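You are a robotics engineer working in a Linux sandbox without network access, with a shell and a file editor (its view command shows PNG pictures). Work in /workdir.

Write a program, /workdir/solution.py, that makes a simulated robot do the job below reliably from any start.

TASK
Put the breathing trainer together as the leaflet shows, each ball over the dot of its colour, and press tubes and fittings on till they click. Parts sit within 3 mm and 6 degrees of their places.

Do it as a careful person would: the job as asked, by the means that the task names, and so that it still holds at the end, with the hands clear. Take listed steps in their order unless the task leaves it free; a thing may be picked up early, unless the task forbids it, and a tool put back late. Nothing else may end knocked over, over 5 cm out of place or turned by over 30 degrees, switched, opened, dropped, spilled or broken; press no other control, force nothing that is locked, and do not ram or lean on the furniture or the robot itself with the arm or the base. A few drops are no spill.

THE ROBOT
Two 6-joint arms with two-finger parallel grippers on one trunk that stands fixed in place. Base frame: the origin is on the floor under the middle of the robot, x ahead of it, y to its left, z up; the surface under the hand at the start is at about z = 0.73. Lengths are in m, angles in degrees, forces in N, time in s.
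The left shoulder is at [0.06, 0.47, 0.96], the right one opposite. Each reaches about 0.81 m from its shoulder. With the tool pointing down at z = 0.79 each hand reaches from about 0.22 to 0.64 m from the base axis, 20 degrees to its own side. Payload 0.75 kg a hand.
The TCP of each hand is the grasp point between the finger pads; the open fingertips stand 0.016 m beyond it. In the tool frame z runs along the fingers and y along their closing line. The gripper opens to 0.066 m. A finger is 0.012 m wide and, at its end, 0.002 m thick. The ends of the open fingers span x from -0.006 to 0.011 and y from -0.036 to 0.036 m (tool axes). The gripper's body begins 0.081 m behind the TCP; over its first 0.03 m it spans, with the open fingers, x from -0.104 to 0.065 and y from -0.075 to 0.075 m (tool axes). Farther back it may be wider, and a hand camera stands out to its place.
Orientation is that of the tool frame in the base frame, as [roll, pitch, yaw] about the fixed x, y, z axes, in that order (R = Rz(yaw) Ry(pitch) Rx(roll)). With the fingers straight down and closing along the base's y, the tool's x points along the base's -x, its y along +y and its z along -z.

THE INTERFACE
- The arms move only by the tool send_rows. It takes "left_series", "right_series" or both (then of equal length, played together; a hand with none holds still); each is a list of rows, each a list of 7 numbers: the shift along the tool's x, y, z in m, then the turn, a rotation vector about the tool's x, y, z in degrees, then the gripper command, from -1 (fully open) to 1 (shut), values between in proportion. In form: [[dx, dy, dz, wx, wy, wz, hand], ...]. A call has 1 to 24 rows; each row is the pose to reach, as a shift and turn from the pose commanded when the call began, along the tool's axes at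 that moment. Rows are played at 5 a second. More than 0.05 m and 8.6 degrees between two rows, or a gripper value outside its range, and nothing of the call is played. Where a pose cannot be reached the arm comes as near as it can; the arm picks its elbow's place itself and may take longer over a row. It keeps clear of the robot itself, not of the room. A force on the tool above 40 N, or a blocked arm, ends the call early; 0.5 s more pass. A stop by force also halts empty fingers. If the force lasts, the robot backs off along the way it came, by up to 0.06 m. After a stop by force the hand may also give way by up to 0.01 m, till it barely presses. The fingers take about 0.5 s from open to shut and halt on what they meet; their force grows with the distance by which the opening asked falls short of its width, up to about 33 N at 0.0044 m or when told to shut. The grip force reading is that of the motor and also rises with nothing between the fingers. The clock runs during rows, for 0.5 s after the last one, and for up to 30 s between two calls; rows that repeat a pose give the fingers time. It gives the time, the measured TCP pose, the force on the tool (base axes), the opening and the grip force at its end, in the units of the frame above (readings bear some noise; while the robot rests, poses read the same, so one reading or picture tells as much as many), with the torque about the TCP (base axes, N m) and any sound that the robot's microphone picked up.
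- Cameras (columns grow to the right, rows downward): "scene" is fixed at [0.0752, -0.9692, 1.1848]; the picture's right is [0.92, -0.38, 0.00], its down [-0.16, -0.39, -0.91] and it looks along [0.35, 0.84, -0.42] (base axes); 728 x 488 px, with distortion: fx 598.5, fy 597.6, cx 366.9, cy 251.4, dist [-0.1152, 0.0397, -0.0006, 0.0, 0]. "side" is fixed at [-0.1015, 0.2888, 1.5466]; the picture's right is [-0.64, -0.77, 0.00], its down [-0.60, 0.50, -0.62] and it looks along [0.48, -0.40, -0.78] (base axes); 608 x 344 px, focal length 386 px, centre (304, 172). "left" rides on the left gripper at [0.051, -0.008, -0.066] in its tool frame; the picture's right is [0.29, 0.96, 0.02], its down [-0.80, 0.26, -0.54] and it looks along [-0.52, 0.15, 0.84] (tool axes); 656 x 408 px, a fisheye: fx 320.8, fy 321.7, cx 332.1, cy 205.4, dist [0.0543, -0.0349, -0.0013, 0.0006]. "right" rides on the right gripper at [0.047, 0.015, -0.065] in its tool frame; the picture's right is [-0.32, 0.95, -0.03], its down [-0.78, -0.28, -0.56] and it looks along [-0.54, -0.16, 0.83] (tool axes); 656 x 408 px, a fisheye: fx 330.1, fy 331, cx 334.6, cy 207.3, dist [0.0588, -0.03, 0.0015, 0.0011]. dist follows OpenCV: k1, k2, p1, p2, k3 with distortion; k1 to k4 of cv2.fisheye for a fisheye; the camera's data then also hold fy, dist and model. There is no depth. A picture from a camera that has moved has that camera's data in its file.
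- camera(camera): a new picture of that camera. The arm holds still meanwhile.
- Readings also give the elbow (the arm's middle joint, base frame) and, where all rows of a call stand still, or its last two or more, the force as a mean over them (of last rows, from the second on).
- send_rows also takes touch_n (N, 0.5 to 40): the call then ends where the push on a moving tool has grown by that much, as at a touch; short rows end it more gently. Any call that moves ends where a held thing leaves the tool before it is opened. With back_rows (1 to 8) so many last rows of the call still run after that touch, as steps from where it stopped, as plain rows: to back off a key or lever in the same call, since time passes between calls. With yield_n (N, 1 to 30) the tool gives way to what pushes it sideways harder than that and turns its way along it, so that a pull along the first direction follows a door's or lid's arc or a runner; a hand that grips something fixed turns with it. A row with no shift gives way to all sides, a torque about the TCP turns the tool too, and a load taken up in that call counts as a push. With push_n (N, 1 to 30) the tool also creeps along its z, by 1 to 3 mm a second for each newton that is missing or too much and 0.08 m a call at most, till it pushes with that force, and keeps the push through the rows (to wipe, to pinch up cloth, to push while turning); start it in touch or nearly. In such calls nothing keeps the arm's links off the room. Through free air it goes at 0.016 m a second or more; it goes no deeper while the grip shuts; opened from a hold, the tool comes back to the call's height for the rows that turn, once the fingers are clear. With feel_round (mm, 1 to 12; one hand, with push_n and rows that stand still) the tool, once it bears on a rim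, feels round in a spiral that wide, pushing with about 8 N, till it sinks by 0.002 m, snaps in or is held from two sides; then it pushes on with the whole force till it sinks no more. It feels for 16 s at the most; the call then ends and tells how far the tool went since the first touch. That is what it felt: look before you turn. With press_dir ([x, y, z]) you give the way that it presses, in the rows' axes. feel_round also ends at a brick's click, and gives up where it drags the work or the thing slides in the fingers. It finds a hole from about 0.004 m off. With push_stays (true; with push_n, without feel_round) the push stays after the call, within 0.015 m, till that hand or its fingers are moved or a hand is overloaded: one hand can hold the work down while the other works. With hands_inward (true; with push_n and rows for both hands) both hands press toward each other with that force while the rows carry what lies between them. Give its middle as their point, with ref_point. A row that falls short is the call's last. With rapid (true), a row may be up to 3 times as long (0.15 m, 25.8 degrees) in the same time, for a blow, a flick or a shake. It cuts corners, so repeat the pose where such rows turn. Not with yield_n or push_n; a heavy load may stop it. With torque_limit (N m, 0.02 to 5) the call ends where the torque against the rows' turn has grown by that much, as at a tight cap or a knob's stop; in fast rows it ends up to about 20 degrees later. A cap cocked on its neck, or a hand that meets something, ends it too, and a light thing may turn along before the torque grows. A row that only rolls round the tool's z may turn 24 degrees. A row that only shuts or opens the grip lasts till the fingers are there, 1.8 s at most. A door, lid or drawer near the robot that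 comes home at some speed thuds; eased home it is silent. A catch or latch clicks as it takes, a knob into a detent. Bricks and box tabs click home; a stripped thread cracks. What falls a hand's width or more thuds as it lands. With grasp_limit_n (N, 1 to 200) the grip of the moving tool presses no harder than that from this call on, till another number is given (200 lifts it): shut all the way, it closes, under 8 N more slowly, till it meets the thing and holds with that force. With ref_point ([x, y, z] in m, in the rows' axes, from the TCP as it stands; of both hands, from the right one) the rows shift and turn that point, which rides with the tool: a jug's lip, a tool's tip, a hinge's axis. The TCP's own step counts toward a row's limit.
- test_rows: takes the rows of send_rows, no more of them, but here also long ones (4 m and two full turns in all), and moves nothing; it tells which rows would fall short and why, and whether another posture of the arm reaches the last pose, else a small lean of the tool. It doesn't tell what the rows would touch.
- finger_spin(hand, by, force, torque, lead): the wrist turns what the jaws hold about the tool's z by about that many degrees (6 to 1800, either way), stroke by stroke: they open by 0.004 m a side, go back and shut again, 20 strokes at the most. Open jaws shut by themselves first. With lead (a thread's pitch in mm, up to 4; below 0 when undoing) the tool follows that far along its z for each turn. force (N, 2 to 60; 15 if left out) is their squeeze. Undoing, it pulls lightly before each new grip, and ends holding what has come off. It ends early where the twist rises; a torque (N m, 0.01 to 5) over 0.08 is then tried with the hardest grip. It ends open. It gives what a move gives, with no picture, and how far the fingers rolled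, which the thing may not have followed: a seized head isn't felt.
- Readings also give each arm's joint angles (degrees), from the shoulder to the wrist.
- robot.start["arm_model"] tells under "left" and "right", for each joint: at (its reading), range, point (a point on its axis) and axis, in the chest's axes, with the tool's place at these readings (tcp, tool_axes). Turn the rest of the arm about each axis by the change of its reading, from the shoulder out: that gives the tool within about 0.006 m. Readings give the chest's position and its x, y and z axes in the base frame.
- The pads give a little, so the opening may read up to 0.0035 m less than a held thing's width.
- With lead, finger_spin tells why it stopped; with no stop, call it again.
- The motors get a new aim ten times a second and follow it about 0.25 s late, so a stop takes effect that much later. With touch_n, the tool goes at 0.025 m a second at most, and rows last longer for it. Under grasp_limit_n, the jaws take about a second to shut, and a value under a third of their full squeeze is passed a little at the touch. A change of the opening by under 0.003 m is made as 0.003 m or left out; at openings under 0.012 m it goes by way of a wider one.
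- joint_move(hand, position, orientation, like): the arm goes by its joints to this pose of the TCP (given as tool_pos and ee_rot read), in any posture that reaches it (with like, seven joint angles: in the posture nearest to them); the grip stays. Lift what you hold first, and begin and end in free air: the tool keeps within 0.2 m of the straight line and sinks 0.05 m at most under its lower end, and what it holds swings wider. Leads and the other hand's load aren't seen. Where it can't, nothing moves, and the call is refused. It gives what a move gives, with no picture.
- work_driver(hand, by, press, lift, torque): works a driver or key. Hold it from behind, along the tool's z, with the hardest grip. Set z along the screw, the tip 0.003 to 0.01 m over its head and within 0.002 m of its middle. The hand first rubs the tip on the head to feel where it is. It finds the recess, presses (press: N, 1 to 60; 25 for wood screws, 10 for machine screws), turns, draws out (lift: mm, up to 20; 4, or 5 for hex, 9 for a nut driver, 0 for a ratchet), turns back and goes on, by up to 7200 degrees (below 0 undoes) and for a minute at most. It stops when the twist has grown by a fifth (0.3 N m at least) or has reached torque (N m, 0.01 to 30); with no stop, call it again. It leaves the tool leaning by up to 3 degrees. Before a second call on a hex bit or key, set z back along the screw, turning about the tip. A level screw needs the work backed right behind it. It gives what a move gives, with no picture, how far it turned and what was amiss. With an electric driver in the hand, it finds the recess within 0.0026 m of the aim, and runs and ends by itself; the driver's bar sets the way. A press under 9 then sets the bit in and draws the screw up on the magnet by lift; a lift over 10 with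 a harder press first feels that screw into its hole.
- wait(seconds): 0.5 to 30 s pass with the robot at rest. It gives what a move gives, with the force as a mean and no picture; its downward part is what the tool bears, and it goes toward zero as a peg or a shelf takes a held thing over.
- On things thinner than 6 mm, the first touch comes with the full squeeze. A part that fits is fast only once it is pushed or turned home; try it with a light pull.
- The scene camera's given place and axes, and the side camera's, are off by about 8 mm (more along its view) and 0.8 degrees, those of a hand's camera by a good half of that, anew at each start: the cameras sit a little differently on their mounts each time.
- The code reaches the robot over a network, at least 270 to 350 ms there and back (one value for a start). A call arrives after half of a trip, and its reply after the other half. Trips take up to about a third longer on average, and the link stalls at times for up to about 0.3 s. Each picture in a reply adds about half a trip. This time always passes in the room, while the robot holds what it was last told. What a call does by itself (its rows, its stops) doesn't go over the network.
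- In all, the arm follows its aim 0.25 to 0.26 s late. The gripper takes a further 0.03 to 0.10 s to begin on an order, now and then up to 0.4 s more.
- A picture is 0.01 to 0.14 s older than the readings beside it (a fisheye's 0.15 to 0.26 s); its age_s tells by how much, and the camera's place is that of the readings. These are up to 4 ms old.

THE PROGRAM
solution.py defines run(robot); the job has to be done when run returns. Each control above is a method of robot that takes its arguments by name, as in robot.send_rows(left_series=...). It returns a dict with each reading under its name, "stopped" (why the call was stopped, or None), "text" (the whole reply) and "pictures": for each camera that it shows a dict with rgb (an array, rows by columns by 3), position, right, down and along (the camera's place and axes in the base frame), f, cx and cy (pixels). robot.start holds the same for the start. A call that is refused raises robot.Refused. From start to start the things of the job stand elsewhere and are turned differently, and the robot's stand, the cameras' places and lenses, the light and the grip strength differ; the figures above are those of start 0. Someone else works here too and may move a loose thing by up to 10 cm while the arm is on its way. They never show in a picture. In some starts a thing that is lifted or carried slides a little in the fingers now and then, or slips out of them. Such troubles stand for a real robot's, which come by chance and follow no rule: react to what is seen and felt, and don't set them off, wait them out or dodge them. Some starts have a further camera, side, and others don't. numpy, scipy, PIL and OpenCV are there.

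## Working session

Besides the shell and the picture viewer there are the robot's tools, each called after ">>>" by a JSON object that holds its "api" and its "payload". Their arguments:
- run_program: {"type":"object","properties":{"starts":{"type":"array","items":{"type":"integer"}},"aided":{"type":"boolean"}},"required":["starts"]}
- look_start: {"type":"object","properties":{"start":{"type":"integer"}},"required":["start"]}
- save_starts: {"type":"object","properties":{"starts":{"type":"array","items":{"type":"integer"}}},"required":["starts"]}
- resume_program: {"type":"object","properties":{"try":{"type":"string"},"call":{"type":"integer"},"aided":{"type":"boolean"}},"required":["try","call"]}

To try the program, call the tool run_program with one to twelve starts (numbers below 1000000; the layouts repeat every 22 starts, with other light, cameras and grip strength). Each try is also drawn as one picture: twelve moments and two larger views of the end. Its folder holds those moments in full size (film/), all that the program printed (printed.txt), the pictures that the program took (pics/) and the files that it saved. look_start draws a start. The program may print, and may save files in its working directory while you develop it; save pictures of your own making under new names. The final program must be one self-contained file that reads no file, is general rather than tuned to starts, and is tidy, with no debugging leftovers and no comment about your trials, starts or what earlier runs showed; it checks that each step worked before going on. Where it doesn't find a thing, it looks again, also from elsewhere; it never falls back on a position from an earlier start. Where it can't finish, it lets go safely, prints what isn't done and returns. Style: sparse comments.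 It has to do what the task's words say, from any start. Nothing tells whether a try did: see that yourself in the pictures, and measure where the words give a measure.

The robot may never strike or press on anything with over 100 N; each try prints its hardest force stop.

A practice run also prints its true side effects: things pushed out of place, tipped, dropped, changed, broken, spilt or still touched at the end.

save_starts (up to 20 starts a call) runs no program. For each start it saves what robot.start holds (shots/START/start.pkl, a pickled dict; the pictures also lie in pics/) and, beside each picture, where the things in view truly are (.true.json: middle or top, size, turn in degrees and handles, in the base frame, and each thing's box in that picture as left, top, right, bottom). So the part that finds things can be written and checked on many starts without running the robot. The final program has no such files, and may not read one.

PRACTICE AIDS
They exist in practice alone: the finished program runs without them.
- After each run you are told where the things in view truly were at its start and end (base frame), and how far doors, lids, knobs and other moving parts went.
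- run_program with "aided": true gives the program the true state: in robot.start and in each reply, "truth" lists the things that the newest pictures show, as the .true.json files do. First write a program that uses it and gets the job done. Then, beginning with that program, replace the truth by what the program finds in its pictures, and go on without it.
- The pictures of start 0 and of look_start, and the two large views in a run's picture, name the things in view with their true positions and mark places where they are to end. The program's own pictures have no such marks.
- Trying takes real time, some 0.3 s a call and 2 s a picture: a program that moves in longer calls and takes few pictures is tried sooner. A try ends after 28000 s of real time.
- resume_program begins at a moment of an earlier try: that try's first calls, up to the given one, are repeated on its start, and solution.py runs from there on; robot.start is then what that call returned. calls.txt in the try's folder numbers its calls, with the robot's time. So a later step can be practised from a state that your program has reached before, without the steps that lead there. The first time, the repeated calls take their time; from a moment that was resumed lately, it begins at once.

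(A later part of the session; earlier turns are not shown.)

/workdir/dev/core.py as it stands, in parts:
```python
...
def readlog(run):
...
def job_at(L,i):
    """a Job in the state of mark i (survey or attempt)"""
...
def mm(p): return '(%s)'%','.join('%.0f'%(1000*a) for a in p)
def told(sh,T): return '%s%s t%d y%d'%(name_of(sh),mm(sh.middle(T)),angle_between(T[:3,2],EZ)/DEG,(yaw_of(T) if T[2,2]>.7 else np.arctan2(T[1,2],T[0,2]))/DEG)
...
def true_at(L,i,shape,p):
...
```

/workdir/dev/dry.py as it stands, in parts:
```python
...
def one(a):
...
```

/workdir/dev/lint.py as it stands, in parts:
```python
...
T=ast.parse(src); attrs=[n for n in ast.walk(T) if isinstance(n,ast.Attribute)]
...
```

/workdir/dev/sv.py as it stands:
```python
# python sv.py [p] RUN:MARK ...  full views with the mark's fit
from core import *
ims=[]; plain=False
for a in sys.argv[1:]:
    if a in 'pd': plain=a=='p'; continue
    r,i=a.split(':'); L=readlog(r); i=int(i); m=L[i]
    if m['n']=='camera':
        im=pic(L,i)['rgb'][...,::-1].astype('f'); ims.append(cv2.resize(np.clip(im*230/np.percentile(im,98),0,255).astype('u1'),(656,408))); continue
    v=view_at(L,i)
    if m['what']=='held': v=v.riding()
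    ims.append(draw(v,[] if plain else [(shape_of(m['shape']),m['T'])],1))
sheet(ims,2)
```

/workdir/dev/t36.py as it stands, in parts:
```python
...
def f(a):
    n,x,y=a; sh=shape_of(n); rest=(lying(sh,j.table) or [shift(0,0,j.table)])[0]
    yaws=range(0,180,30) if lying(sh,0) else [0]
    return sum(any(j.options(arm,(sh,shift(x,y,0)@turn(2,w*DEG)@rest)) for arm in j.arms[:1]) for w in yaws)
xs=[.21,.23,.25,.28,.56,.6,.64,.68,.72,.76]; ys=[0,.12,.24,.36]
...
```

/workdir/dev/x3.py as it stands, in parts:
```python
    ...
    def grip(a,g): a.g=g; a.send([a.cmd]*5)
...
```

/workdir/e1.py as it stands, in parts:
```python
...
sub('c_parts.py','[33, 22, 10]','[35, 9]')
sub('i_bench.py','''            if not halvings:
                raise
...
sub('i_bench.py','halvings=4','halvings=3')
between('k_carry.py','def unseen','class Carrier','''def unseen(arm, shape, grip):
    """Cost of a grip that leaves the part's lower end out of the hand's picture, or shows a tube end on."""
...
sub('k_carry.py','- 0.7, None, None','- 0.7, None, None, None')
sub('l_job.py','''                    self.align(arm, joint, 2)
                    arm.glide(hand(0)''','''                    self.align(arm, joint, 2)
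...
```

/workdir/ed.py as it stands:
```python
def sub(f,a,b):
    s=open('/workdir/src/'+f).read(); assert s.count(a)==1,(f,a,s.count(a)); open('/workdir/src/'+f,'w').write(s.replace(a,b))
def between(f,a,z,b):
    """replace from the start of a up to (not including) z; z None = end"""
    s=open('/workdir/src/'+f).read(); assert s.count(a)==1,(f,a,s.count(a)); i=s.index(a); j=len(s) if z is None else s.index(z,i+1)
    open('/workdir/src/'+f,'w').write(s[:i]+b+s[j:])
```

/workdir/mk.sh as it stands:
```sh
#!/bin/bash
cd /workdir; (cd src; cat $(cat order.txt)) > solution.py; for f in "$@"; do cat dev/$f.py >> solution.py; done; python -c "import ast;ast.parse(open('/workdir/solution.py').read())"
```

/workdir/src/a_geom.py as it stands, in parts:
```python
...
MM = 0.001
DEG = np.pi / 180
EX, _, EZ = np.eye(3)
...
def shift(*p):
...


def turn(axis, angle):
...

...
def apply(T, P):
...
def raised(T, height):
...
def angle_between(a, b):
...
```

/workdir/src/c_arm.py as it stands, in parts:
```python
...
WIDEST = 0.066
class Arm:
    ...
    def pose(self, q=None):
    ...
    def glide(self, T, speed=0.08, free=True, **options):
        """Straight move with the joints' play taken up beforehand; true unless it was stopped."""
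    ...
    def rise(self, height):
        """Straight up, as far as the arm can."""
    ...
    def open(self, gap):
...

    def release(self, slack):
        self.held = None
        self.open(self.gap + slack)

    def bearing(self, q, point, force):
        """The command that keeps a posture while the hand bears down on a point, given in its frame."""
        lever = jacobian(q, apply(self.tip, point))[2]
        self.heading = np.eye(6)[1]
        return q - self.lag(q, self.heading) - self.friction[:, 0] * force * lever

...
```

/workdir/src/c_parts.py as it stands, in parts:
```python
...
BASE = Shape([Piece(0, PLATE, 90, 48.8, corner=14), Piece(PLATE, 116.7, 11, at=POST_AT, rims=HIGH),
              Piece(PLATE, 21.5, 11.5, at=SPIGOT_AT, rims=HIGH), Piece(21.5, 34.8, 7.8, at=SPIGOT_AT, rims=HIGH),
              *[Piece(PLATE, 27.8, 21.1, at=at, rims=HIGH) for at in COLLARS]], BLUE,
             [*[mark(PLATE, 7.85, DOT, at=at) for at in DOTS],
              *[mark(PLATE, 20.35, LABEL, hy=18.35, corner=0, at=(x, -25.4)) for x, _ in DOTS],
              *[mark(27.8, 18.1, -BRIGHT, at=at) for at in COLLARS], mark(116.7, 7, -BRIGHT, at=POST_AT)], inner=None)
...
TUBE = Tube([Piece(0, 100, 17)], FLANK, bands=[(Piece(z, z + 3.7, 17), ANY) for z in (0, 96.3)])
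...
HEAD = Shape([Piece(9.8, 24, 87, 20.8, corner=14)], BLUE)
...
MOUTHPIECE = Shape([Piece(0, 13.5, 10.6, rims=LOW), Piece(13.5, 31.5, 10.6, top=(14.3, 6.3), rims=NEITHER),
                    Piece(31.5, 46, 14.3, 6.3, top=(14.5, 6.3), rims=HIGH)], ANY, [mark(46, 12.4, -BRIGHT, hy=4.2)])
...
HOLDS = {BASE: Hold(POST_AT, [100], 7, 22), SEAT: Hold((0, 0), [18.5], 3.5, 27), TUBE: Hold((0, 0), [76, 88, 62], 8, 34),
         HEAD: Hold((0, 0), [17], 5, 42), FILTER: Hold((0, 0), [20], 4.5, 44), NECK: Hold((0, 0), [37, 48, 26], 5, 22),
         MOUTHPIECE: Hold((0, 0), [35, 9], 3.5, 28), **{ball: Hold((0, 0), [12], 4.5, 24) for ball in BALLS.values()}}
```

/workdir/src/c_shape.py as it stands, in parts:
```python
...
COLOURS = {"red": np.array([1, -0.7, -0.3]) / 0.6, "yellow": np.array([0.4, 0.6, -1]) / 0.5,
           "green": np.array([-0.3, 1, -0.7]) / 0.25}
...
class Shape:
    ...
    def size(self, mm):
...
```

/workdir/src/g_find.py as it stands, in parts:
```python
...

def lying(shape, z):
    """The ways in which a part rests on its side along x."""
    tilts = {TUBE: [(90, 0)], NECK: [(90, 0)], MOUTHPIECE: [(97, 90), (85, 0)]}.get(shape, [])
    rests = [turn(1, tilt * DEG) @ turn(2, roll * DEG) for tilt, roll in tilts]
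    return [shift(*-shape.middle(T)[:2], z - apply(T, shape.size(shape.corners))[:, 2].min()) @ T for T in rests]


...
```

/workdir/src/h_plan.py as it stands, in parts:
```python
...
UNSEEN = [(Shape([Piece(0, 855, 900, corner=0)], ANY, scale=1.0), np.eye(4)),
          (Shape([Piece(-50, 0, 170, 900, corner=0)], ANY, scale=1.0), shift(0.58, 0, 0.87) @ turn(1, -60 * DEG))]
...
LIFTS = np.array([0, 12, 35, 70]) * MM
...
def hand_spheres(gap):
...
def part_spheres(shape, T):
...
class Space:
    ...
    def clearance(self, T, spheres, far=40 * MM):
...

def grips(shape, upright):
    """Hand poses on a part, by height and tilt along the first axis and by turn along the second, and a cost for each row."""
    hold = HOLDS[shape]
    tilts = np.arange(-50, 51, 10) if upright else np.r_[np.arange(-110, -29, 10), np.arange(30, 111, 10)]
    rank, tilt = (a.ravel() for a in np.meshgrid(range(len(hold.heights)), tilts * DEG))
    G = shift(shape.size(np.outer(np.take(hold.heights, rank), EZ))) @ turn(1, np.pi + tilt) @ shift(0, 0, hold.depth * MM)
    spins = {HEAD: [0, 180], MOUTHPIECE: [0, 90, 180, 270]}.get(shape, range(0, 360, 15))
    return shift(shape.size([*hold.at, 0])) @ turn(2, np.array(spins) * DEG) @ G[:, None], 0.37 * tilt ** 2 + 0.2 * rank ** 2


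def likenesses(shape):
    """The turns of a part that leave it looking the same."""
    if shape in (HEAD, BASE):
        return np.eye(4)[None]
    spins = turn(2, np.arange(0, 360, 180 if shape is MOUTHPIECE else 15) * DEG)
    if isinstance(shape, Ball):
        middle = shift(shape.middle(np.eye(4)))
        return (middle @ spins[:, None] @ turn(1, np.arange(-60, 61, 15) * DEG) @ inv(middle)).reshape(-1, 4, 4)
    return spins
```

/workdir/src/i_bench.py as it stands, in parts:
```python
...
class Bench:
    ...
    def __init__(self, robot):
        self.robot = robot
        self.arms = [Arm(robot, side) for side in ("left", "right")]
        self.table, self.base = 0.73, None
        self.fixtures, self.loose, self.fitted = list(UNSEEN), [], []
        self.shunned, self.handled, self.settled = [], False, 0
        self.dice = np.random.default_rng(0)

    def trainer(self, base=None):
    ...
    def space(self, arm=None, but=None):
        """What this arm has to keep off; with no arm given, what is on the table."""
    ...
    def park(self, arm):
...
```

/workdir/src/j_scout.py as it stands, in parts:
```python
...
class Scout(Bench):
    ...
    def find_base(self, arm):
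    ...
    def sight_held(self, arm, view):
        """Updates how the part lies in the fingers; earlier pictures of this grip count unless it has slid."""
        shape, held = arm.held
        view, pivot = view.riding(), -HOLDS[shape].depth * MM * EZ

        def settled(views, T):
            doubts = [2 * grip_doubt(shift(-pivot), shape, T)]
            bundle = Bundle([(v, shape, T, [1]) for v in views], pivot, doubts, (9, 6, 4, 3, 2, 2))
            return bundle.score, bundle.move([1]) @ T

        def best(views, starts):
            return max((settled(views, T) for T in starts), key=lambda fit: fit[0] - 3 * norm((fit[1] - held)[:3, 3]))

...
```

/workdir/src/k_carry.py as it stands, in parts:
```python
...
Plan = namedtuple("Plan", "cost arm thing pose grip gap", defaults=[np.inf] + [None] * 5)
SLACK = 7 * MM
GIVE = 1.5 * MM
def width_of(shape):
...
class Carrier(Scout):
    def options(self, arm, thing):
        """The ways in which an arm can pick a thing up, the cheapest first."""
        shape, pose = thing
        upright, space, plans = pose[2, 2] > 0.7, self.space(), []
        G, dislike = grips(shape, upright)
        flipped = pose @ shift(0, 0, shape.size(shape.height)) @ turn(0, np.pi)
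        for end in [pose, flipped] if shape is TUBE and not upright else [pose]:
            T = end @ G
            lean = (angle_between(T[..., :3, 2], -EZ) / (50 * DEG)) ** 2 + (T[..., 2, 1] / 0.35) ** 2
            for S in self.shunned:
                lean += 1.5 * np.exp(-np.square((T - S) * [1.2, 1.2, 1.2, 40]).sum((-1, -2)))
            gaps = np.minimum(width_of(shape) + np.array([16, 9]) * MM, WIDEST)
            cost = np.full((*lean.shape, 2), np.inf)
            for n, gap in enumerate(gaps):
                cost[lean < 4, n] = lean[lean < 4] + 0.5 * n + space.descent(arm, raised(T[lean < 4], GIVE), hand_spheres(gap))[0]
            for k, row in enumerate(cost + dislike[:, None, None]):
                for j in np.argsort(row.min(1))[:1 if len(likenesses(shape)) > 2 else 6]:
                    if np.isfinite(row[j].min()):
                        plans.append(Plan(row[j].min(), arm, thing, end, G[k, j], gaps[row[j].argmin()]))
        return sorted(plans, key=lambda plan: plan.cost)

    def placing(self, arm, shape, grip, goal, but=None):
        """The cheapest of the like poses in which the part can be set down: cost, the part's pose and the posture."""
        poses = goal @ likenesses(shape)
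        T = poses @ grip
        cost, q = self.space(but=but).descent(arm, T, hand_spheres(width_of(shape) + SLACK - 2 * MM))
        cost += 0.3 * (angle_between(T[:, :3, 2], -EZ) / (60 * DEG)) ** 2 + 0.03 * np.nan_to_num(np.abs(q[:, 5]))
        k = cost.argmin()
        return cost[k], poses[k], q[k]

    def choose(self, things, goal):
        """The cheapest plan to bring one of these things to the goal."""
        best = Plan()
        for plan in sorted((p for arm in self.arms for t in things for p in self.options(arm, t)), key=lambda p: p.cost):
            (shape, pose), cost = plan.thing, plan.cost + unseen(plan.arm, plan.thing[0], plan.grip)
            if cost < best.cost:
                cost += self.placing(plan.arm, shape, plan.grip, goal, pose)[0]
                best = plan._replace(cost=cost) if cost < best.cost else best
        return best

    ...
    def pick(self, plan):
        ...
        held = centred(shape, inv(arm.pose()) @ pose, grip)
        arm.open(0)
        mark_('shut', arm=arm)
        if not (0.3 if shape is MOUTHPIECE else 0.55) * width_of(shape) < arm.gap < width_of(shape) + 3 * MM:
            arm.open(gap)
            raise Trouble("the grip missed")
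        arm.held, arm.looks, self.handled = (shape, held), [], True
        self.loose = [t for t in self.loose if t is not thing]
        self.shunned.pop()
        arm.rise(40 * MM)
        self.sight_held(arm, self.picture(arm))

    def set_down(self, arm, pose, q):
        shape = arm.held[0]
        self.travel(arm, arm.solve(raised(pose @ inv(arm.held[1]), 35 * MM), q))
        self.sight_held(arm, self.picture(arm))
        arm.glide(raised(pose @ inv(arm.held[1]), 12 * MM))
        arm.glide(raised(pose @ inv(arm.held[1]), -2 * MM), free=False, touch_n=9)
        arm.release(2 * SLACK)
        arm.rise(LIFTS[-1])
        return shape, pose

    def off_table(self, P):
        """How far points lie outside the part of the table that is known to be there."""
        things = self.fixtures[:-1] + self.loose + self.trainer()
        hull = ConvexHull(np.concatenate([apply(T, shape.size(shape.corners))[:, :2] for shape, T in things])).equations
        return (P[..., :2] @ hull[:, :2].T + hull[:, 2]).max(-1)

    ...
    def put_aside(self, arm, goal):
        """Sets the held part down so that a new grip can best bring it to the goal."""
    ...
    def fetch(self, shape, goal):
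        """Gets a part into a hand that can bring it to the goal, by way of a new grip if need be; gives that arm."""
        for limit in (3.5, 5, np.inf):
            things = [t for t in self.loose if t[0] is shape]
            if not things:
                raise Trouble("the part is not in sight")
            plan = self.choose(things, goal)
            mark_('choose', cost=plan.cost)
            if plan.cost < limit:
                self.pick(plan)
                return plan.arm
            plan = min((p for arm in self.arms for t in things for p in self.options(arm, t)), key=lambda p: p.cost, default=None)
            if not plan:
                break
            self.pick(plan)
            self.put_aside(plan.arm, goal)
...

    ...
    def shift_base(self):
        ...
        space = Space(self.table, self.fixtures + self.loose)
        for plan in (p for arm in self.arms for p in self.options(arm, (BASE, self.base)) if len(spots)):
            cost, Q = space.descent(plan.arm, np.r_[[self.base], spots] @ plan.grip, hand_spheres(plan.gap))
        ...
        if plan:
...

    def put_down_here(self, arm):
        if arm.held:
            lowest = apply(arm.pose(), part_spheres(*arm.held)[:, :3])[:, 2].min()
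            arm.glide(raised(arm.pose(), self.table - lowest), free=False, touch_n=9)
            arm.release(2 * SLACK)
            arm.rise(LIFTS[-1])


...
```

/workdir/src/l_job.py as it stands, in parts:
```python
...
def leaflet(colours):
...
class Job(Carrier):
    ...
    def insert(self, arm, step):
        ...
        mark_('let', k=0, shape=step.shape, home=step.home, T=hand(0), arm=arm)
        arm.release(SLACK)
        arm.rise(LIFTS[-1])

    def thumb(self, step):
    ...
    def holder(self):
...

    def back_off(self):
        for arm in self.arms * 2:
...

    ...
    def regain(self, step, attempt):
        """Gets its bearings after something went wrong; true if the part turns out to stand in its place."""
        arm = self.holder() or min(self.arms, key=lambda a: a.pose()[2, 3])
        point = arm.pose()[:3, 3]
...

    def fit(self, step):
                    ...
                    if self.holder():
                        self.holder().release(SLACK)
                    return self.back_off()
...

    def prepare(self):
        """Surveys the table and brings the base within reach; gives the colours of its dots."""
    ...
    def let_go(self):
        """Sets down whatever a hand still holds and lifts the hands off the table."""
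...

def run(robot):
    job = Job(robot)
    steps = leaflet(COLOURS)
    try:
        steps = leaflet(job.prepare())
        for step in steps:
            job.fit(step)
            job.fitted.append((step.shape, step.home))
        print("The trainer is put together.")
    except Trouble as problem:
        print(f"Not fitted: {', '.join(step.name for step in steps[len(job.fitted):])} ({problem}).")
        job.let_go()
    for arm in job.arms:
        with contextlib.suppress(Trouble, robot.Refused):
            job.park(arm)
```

```bash
cd /workdir && python - <<'E'
from ed import *
between('c_arm.py','    def release(self, slack):','    def bearing(','')
between('h_plan.py','def grips(shape, upright):','def likenesses(','''def grips(shape, upright, makeshift):
    """Hand poses on a part, by height and tilt along the first axis and by turn along the second, and a cost for each row.

    Makeshift grips are shallow and from any side.
    """
    hold = HOLDS[shape]
    tilts = np.arange(-50, 51, 10) if upright else np.r_[np.arange(-110, -29, 10), np.arange(30, 111, 10)]
    spins, depth = {HEAD: [0, 180], MOUTHPIECE: [0, 90, 180, 270]}.get(shape, range(0, 360, 15)), hold.depth
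    if makeshift and shape is not HEAD:
        tilts, spins, depth = np.arange(-150, 151, 10), range(0, 360, 5), min(depth, 3.5)
    rank, tilt = (a.ravel() for a in np.meshgrid(range(len(hold.heights)), tilts * DEG))
    G = shift(shape.size(np.outer(np.take(hold.heights, rank), EZ))) @ turn(1, np.pi + tilt) @ shift(0, 0, depth * MM)
    return shift(shape.size([*hold.at, 0])) @ turn(2, np.array(spins) * DEG) @ G[:, None], 0.37 * tilt ** 2 + 0.2 * rank ** 2


''')
sub('k_carry.py','SLACK = 7 * MM','SLACK = 5 * MM')
sub('k_carry.py','def options(self, arm, thing):','def options(self, arm, thing, makeshift=False):')
sub('k_carry.py','grips(shape, upright)','grips(shape, upright, makeshift)')
sub('k_carry.py','width_of(shape) + SLACK - 2 * MM','width_of(shape) + SLACK')
sub('k_carry.py','''    def set_down(self, arm, pose, q):''','''    def leave(self, arm):
        """Opens clear of the held part, wider where there is room, and rises."""
        gaps = np.minimum(width_of(arm.held[0]) + SLACK + np.array([8, 4, 0]) * MM, WIDEST)
        way = shift(np.outer(LIFTS, EZ)) @ arm.pose()
        room = np.array([self.space().clearance(way, hand_spheres(gap), 4 * MM).min() for gap in gaps])
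        arm.held = None
        arm.open(gaps[np.argmax(room > room[-1] - 0.5 * MM)])
        arm.rise(LIFTS[-1])

    def set_down(self, arm, pose, q):''')
s=open('src/k_carry.py').read()
s=s.replace('''            arm.release(2 * SLACK)
            arm.rise(LIFTS[-1])
''','''            self.leave(arm)
''').replace('''        arm.release(2 * SLACK)
        arm.rise(LIFTS[-1])
''','''        self.leave(arm)
''')
open('src/k_carry.py','w').write(s)
between('k_carry.py','''            plan = min((p for arm in self.arms for t in things for p in self.options(arm, t)), key''','''            self.pick(plan)
            self.put_aside''','''            plans = self.every_option(things) or self.every_option(things, makeshift=True)
            if not plans:
                break
            plan = plans[0]
''')
sub('k_carry.py','''            plan = plans[0]
            self.pick(plan)
            self.put_aside(plan.arm, goal)''','''            self.pick(plans[0])
            self.put_aside(plans[0].arm, goal)''')
sub('k_carry.py','''        return sorted(plans, key=lambda plan: plan.cost)
''','''        return plans

    def every_option(self, things, makeshift=False):
        plans = (plan for arm in self.arms for thing in things for plan in self.options(arm, thing, makeshift))
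        return sorted(plans, key=lambda plan: plan.cost)
''')
sub('k_carry.py','"""The ways in which an arm can pick a thing up, the cheapest first."""','"""The ways in which an arm can pick a thing up."""')
sub('k_carry.py','for plan in sorted((p for arm in self.arms for t in things for p in self.options(arm, t)), key=lambda p: p.cost):','for plan in self.every_option(things):')
sub('k_carry.py','for plan in (p for arm in self.arms for p in self.options(arm, (BASE, self.base)) if len(spots)):','for plan in self.every_option([(BASE, self.base)] if len(spots) else []):')
sub('l_job.py','''        arm.release(SLACK)
        arm.rise(LIFTS[-1])
''','''        self.leave(arm)
''')
sub('l_job.py','self.holder().release(SLACK)','self.leave(self.holder())')
between('l_job.py','def run(robot):',None,'''def run(robot):
    job = Job(robot)
    steps = leaflet(COLOURS)
    try:
        steps = leaflet(job.prepare())
        for step in steps:
            job.fit(step)
            job.fitted.append((step.shape, step.home))
        job.find_base(job.working())
        print("The trainer is put together.")
    except Trouble as problem:
        left = [step.name for step in steps[len(job.fitted):]] + ["final check"]
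        print(f"Not done: {', '.join(left)} ({problem}).")
        job.let_go()
    for arm in job.arms:
        with contextlib.suppress(Trouble, robot.Refused):
            job.park(arm)
''')
sub('l_job.py','''    def back_off(self):''','''    def working(self):
        return self.holder() or min(self.arms, key=lambda arm: arm.pose()[2, 3])

    def back_off(self):''')
sub('l_job.py','arm = self.holder() or min(self.arms, key=lambda a: a.pose()[2, 3])','arm = self.working()')
E
grep -n "release\|SLACK" src/*.py dev/dry.py; cd dev; sed -i 's/@rest)) for arm/@rest),True) for arm/' t36.py; OMP_NUM_THREADS=1 python t36.py TUBE MOUTHPIECE; python - <<'E'
from core import *
for r,i,sh in (('020_start238',528,TUBE),('020_start240',1029,MOUTHPIECE)):
    L=readlog(r); j=job_at(L,i); P=j.every_option([t for t in j.loose if t[0] is sh],True); print(len(P),[(round(p.cost,1),int(angle_between((p.pose@p.grip)[:3,2],-EZ)/DEG)) for p in P[:4]])
E
cat dry.py
```

```text
src/k_carry.py:6:SLACK = 5 * MM
src/k_carry.py:51:        cost, q = self.space(but=but).descent(arm, T, hand_spheres(width_of(shape) + SLACK))
src/k_carry.py:110:        gaps = np.minimum(width_of(arm.held[0]) + SLACK + np.array([8, 4, 0]) * MM, WIDEST)
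TUBE [0.21, 0.23, 0.25, 0.28, 0.56, 0.6, 0.64, 0.68, 0.72, 0.76]
[[5 6 6 6 6 4 3 0 0 0]
 [5 6 6 6 6 6 6 5 3 0]
 [5 6 6 6 6 6 6 6 6 4]
 [5 6 6 6 6 6 6 6 6 5]]
MOUTHPIECE [0.21, 0.23, 0.25, 0.28, 0.56, 0.6, 0.64, 0.68, 0.72, 0.76]
[[3 6 6 6 3 2 0 0 0 0]
 [4 6 6 6 6 6 5 2 0 0]
 [4 6 6 6 6 6 6 6 2 0]
 [4 6 6 6 6 6 6 6 6 3]]
20 [(np.float64(4.9), 26), (np.float64(5.0), 26), (np.float64(5.2), 24), (np.float64(5.3), 26)]
0 []
exec(open("core.py").read())
import lay,traceback
from multiprocessing import Pool
M=[]
def mark_(n,**k): M.append((n,k))
def name_of(shape): return next(k for k,v in [*globals().items(),*BALLS.items()] if v is shape)
class Fake:
    class Refused(Exception): pass
    def __init__(s,n): s.start=pickle.load(open('/workdir/shots/%d/start.pkl'%n,'rb')); s.r=dict(s.start); s.n=0
def play(a,commands,**k):
    a.command=commands[-1]; a.q=a.command+a.lag(a.command,a.heading); a.gap=(1-a.jaw)/2*WIDEST
    if a.jaw>.99: a.gap=a.want
    return True
Arm.play=play; Arm.learn=lambda *a:None
def swing(a,q): a.q=q; a.command=q-a.lag(q,a.heading); a.robot.n+=1
Arm.swing=swing
def press(a,p): a.clicks+=1; return True
Arm.press=press
class V:
    def __init__(s,a): s.T=a.pose()@a.eye
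def align(s,arm,joint,count):
    if count>1 and s.parked(s.other(arm)):
        s.post_observer(arm,apply(s.base,joint),[V(arm)])
        if s.parked(s.other(arm)): mark_('note',text='NOWATCH')
Job.picture=lambda s,a:V(a); Job.sight_part=lambda s,v,shape,T:T; Job.align=align; Job.sight_held=lambda *a:None; Job.find_base=lambda *a:None; Job.at_home=lambda *a:True
def regain(*a): raise KeyError
Job.regain=regain
_pick=Job.pick
def pick(s,plan): plan.arm.want=width_of(plan.thing[0])-.002; mark_('pick',plan=plan); _pick(s,plan)
Job.pick=pick
def world(job,n,seed):
    tr=lay.truth(n); b=[t for t in tr if 'base' in t['name']][0]; Shape.scale=b['size'][0]/.18; job.table=b['foot_top_z'][0]; rng=np.random.default_rng(seed*100+n)
    job.base=shift(*b['centre'][:2],job.table)@turn(2,b['yaw']*DEG); job.fixtures=[]
    for sh,nm in zip(BOARDS,('white tube board','grey fittings board')):
        job.fixtures+=[(sh,shift(*t['centre'][:2],job.table)@turn(2,(t['yaw']+90)*DEG)) for t in tr if t['name']==nm][:1]
    job.fixtures.append((LEAFLET,shift(b['centre'][0]+.19,b['centre'][1]-.06,job.table)@turn(2,-np.pi/2)@turn(0,60*DEG)@shift(0,.1485,0)))
    for t in tr:
        if t['name'] in KINDS:
            sh=KINDS[t['name']]; R=turn(2,(t['yaw']+rng.uniform(0,360)*(t['tilt']>45))*DEG)@(lying(sh,0)[-(t["tilt"]<87)] if t['tilt']>45 and not isinstance(sh,Ball) else np.eye(4))
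            job.loose.append((sh,shift(t['centre']-sh.middle(R))@R))
def one(a):
    n,seed=a; M.clear(); job=Job(Fake(n)); t0=time.time(); out='%2d '%n
    try:
        out+='v%d '%sum(len(job.overview(a,0)) for a in job.arms); world(job,n,seed)
        job.shift_base()
        sh=[k for m,k in M if m=='shift']; out+='>'.join('%.1f'%k['now'] for k in sh)+' (%.2f %.2f %d) '%(*job.base[:2,3],yaw_of(job.base)/DEG)
        for step in leaflet(COLOURS):
            M.clear(); out+=' '+name_of(step.shape)[0]
            if any(t[0] is step.shape for t in job.loose):
                try: job.fit(step)
                except KeyError: out+='FAIL(%s)'%M[-1][1]['problem']; job.arms[0].held=job.arms[1].held=None
                for m,k in M:
                    if m=='choose': out+='%.1f'%k['cost']
                    if m=='aside': out+='[A%.1f]'%k['cost']
                    if m=='note': out+=k['text']
                    if m=='pick' and step.shape in(TUBE,NECK,MOUTHPIECE): p=k['plan']; out+='%s%d'%(p.arm.side[0],np.round(angle_between(p.grip[:3,2],-EZ)/DEG/10))
            job.fitted.append((step.shape,step.home))
    except Trouble as e: out+='TROUBLE %s %s'%(e,[f.name for f in traceback.extract_tb(e.__traceback__)][1:])
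    return out+' n%d t%d'%(job.robot.n,time.time()-t0)
if __name__=='__main__':
    for r in Pool(2).imap(one,[(n,int(sys.argv[1])) for n in (map(int,sys.argv[2:]) if sys.argv[2:] else range(22))]): print(r)
```

```bash
cd /workdir/dev && python - <<'E'
from core import *
L=readlog('020_start240'); j=job_at(L,1029); th=[t for t in j.loose if t[0] is MOUTHPIECE]
print([told(*t) for t in j.fixtures+j.trainer()[:1]+j.loose], j.table)
print(th[0][1], apply(th[0][1],MOUTHPIECE.size(MOUTHPIECE.corners))[:,2].min()*1000)
for f in (lambda:setattr(j,'base',None),lambda:setattr(j,'fixtures',[]),lambda:setattr(j,'table',j.table-.002)):
    f(); print(len(j.every_option(th)),len(j.every_option(th,True)))
print(true_at(L,1020,MOUTHPIECE,th[0][1][:3,3]),true_at(L,1010,MOUTHPIECE,th[0][1][:3,3]),true_at(L,1026,MOUTHPIECE,th[0][1][:3,3]), true_at(L,985,BASE,th[0][1][:3,3]))
E
python sv.py 020_start240:1026 020_start240:1023
```

```text
['B0(411,184,735) t0 y3', 'B1(418,-305,734) t0 y13', 'LEAFLET(689,-78,863) t59 y173', 'BASE(339,-48,785) t0 y18', 'MOUTHPIECE(264,-256,735) t99 y95'] 0.7298751585530759
[[-0.99 -0.11 -0.09  0.27]
 [-0.1   0.15  0.98 -0.28]
 [-0.1   0.98 -0.16  0.74]
 [ 0.    0.    0.    1.  ]] 725.6312584143152
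0 0
0 23
0 52
{'name': 'flat mouthpiece', 'centre': [0.271, -0.254, 0.736], 'size': [0.027, 0.02, 0.043], 'yaw': -174.0, 'tilt': 97, 'foot_top_z': [0.722, 0.749]} {'name': 'flat mouthpiece', 'centre': [0.271, -0.254, 0.736], 'size': [0.027, 0.02, 0.043], 'yaw': -174.0, 'tilt': 97, 'foot_top_z': [0.722, 0.749]} {'name': 'flat mouthpiece', 'centre': [0.271, -0.254, 0.736], 'size': [0.027, 0.02, 0.043], 'yaw': -174.0, 'tilt': 97, 'foot_top_z': [0.722, 0.749]} {'name': 'breathing trainer base', 'centre': [0.345, -0.046, 0.783], 'size': [0.17, 0.092, 0.111], 'yaw': 19.0, 'tilt': 0, 'foot_top_z': [0.727, 0.839]}
```

View /workdir/tmp/a.png

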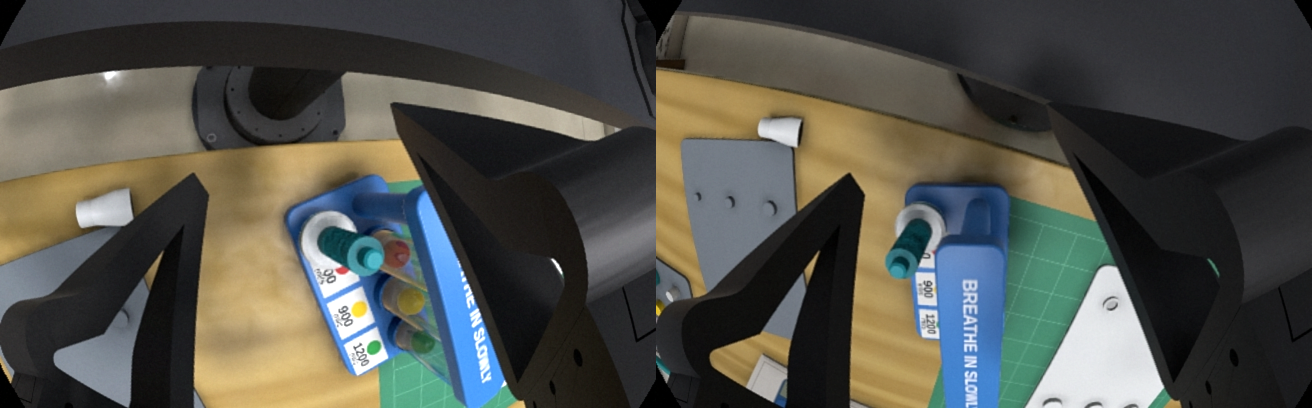

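```bash
cd /workdir && python - <<'E'
from ed import *
sub('k_carry.py','''        flipped = pose @''','''        give = GIVE * (1 + 2 * makeshift) + max(self.table - lowest(*thing), 0)
        flipped = pose @''')
sub('k_carry.py','raised(T[lean < 4], GIVE)','raised(T[lean < 4], give)')
sub('k_carry.py','''            lowest = apply(arm.pose(), part_spheres(*arm.held)[:, :3])[:, 2].min()
            arm.glide(raised(arm.pose(), self.table - lowest), free=False, touch_n=9)
''','''            shape, held = arm.held
            arm.glide(raised(arm.pose(), self.table - lowest(shape, arm.pose() @ held)), free=False, touch_n=9)
''')
sub('g_find.py','''def lying(shape, z):''','''def lowest(shape, T):
    return apply(T, shape.size(shape.corners))[:, 2].min()


def lying(shape, z):''')
sub('g_find.py','z - apply(T, shape.size(shape.corners))[:, 2].min()) @ T','z - lowest(shape, T)) @ T')
E
cd dev; python - <<'E'
from core import *
L=readlog('020_start240'); j=job_at(L,1029); th=[t for t in j.loose if t[0] is MOUTHPIECE]
for m in (0,1):
    P=j.every_option(th,m); print(len(P),[(float(round(p.cost,1)),int(angle_between((p.pose@p.grip)[:3,2],-EZ)/DEG),mm(p.grip[:3,3])) for p in P[:4]])
E
OMP_NUM_THREADS=1 python dry.py 0 | cut -c1-200; cd ..; ./mk.sh log; python dev/lint.py | tail -3
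```

```text
0 []
126 [(1.5, 13, '(1,-3,8)'), (1.5, 13, '(1,-3,8)'), (1.5, 21, '(1,-3,8)'), (1.6, 9, '(1,-3,9)')]
 0 v18 27.4 (0.33 -0.16 20)  S0.4 S0.7 S1.6 T1.3l6 T1.6l6 T2.3l7 r0.2 y0.2 g1.6 H0.0 F0.1 N3.7r10[A1.4]1.2r6 M1.6r7 n95 t15
 1 v18 0.7 (0.42 -0.03 19)  S0.8 S0.7 S0.7 T1.2l6 T2.3l6 T4.1l9[A1.3]1.3l6 r0.5 y0.4 g0.8 H0.2 F0.1 N1.6r4 M1.7r7 n91 t18
 2 v18 3.4 (0.36 -0.07 30)  S0.5 S0.6 S0.6 T1.2l6 T2.5l6 T2.9l6 r0.3 y0.5 g0.5 H0.0 F0.1 N1.3r8 M1.6r6 n90 t10
 3 v18 16.9 (0.41 -0.08 59)  S1.0 S0.8 S0.7 T1.2l6 T1.1l2 T5.8l9[A1.2]1.2l6 r1.0 y0.5 g0.6 H0.0 F0.1 N2.1r7 Minfr8[A1.9]1.8r7 n100 t25
 4 v18 1.5 (0.39 -0.02 30)  S0.4 S0.3 S0.3 T1.2l6 T1.3l6 T1.2l6 r0.3 y0.2 g0.4 H0.2 F0.1 N1.5r8 M1.4r6 n88 t8
 5 v18 1.8 (0.34 -0.07 60)  S0.6 S0.3 S0.3 T1.2l6 T1.2l6 T1.2l6 r0.4 y0.2 g0.2 H0.0 F0.1 N3.3r6 M1.4r6 n94 t9
 6 v18 15.1 (0.36 -0.06 40)  S0.7 S0.4 S0.4 T1.5l7 T2.3l7 T4.0l8[A1.2]1.2l6 r0.4 y0.5 g0.3 H0.5 F0.1 N1.3r8 M2.2r7 n94 t17
 7 v18 14.4 (0.31 -0.06 80)  S0.3 S0.2 S0.6 T1.2l3 T2.0l6 T2.5l5 r0.3 y0.3 g0.1 H0.0 F0.2 N4.5r9[A1.2]1.1r6 M3.3r5 n99 t12
 8 v18 10.6 (0.32 -0.08 30)  S0.7 S0.4 S0.4 T1.0l2 T1.3l6 T1.4l7 r0.3 y0.2 g0.5 H0.0 F0.1 N1.2r6 M3.5r10[A1.7]1.6r7 n96 t15
 9 v18 0.1 (0.40 -0.03 35)  S0.6 S0.4 S0.4 T1.2l6 T1.5l7 T2.1l6 r0.4 y0.4 g0.3 H0.1 F0.1 N1.5r7 M3.5r10[A1.9]1.6r7 n88 t15
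10 v18 22.1 (0.35 -0.03 79)  S0.4 S0.2 S0.1 T1.2l6 T1.7l7 T2.1l6 r0.4 y0.2 g0.0 H0.0 F0.1 N1.5r7 M2.1r5 n91 t8
11 v18 12.3 (0.41 -0.11 30)  S0.7 S1.0 S1.2 T1.2l6 T1.5l6 T2.6l5 r1.0 y0.1 g1.0 H0.0 F0.1 N1.2r6 M1.6r7 n92 t8
12 v18 27.6 (0.32 -0.15 20)  S0.4 S1.1 S1.2 T1.1r2 T1.2r6 T3.3l7 r0.5 y0.9 g0.5 H0.0 F0.1 N1.5r5 M3.0r7 n95 t9
13 v18 24.4 (0.34 -0.08 40)  S0.7 S0.5 S0.7 T1.2r7 T1.7l7 T2.2l7 r0.4 y0.4 g0.5 H0.0 F0.1 N1.5r5 M1.6r7 n92 t9
14 v18 16.6 (0.38 -0.04 40)  S0.6 S0.3 S0.3 T1.2l7 T1.5l7 T1.9l7 r0.5 y0.2 g0.3 H0.1 F0.1 N1.1r6 MFAIL(there is no place to put the part down)infr9[Ainf] n86 t9
15 v18 1.4 (0.37 -0.04 30)  S0.5 S0.3 S0.3 T1.2l6 T1.2l6 T2.5l7 r0.4 y0.2 g0.5 H0.1 F0.1 N1.1r6 M1.8r5 n88 t8
16 v18 21.2 (0.38 0.02 69)  S0.3 S0.1 S0.1 T1.2l6 T1.6l7 T2.5l7 r0.2 y0.1 g0.0 H1.0 F0.1 N1.5r7 M1.7r7 n91 t8
17 v18 9.9 (0.40 -0.01 40)  S0.4 S0.3 S0.3 T1.2l6 T1.8l6 T2.0l7 r0.3 y0.3 g0.2 H0.2 F0.1 N1.3r7 M1.6r7 n90 t9
18 v18 16.8 (0.39 -0.01 59)  S0.4 S0.3 S0.2 T1.2l6 T1.3l6 T1.9l7 r0.4 y0.2 g0.2 H0.1 F0.1 N1.4r6 M1.9r7 n91 t8
19 v18 3.8 (0.36 -0.06 30)  S0.7 S0.4 S0.5 T1.0l1 T1.2l6 T1.3l2 r0.5 y0.2 g0.3 H0.0 F0.1 N2.1r9 M1.7r6 n94 t9
20 v18 29.4 (0.35 -0.04 10)  S0.5 S0.4 S0.5 T1.2l6 T1.6l7 T1.3l6 r0.2 y0.4 g0.4 H0.1 F0.1 N1.4r5 M2.3r5 n87 t7
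21 v18 3.6 (0.44 -0.03 39)  S0.8 S0.7 S0.7 T1.2l6 T1.3l6 T3.6l9[A1.2]1.2l6 r0.4 y0.4 g0.4 H0.2 F0.1 N1.2r7 M1.6r6 n98 t15
unused globals {'LABEL', '_time', '_', 'DOT'}
unused attrs {'__getattr__', 'truth'}
unknown attrs {'grip', 'CORNERS', 'thing', 'entry', 'shape', '_replace', 'cost', 'STEPS', 'home', 'name'}
```

```bash
cd /workdir/dev && python - <<'E'
import sys
sys.argv=['x']
exec(open('dry.py').read().split("if __name__")[0])
_f=Job.free_spots
def f(s,sh,r):
    o=_f(s,sh,r); print(len(o),end=' '); global J; J=s; return o
Job.free_spots=f
print(one((14,0))); print([(mm(T[:3,3])) for s,T in J.fixtures])
E
```

```text
79 79 90 84 83 78 78 79 84 90 90 78 61 59 52 63 50 58 61 61 60 59 58 58 14 v18 16.6 (0.38 -0.04 40)  S0.6 S0.3 S0.3 T1.2l7 T1.5l7 T1.9l7 r0.5 y0.2 g0.3 H0.1 F0.1 N1.1r6 MFAIL(there is no place to put the part down)infr9[Ainf] n86 t9
['(431,211,723)', '(712,-87,852)']
```

```bash
cd /workdir && python - <<'E'
from ed import *
sub('i_bench.py','self.fixtures, self.loose, self.fitted = list(UNSEEN), [], []','self.fixtures, self.loose, self.taken, self.fitted = list(UNSEEN), [], [], []')
sub('k_carry.py','''        self.shunned.pop()
''','''        self.taken.append(thing)
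        self.shunned.pop()
''')
sub('k_carry.py','things = self.fixtures[:-1] + self.loose + self.trainer()','things = self.fixtures[:-1] + self.loose + self.taken + self.trainer()')
E
cd dev; OMP_NUM_THREADS=1 python dry.py 0 14 3 | cut -c1-200; cd ..; ./mk.sh log
```

```text
14 v18 16.6 (0.38 -0.04 40)  S0.6 S0.3 S0.3 T1.2l7 T1.5l7 T1.9l7 r0.5 y0.2 g0.3 H0.1 F0.1 N1.1r6 Minfr9[A2.3]1.6r7 n92 t13
 3 v18 16.9 (0.41 -0.08 59)  S1.0 S0.8 S0.7 T1.2l6 T1.1l2 T5.8l9[A1.2]1.2l6 r1.0 y0.5 g0.6 H0.0 F0.1 N2.1r7 Minfr8[A1.9]1.8r7 n101 t23
```

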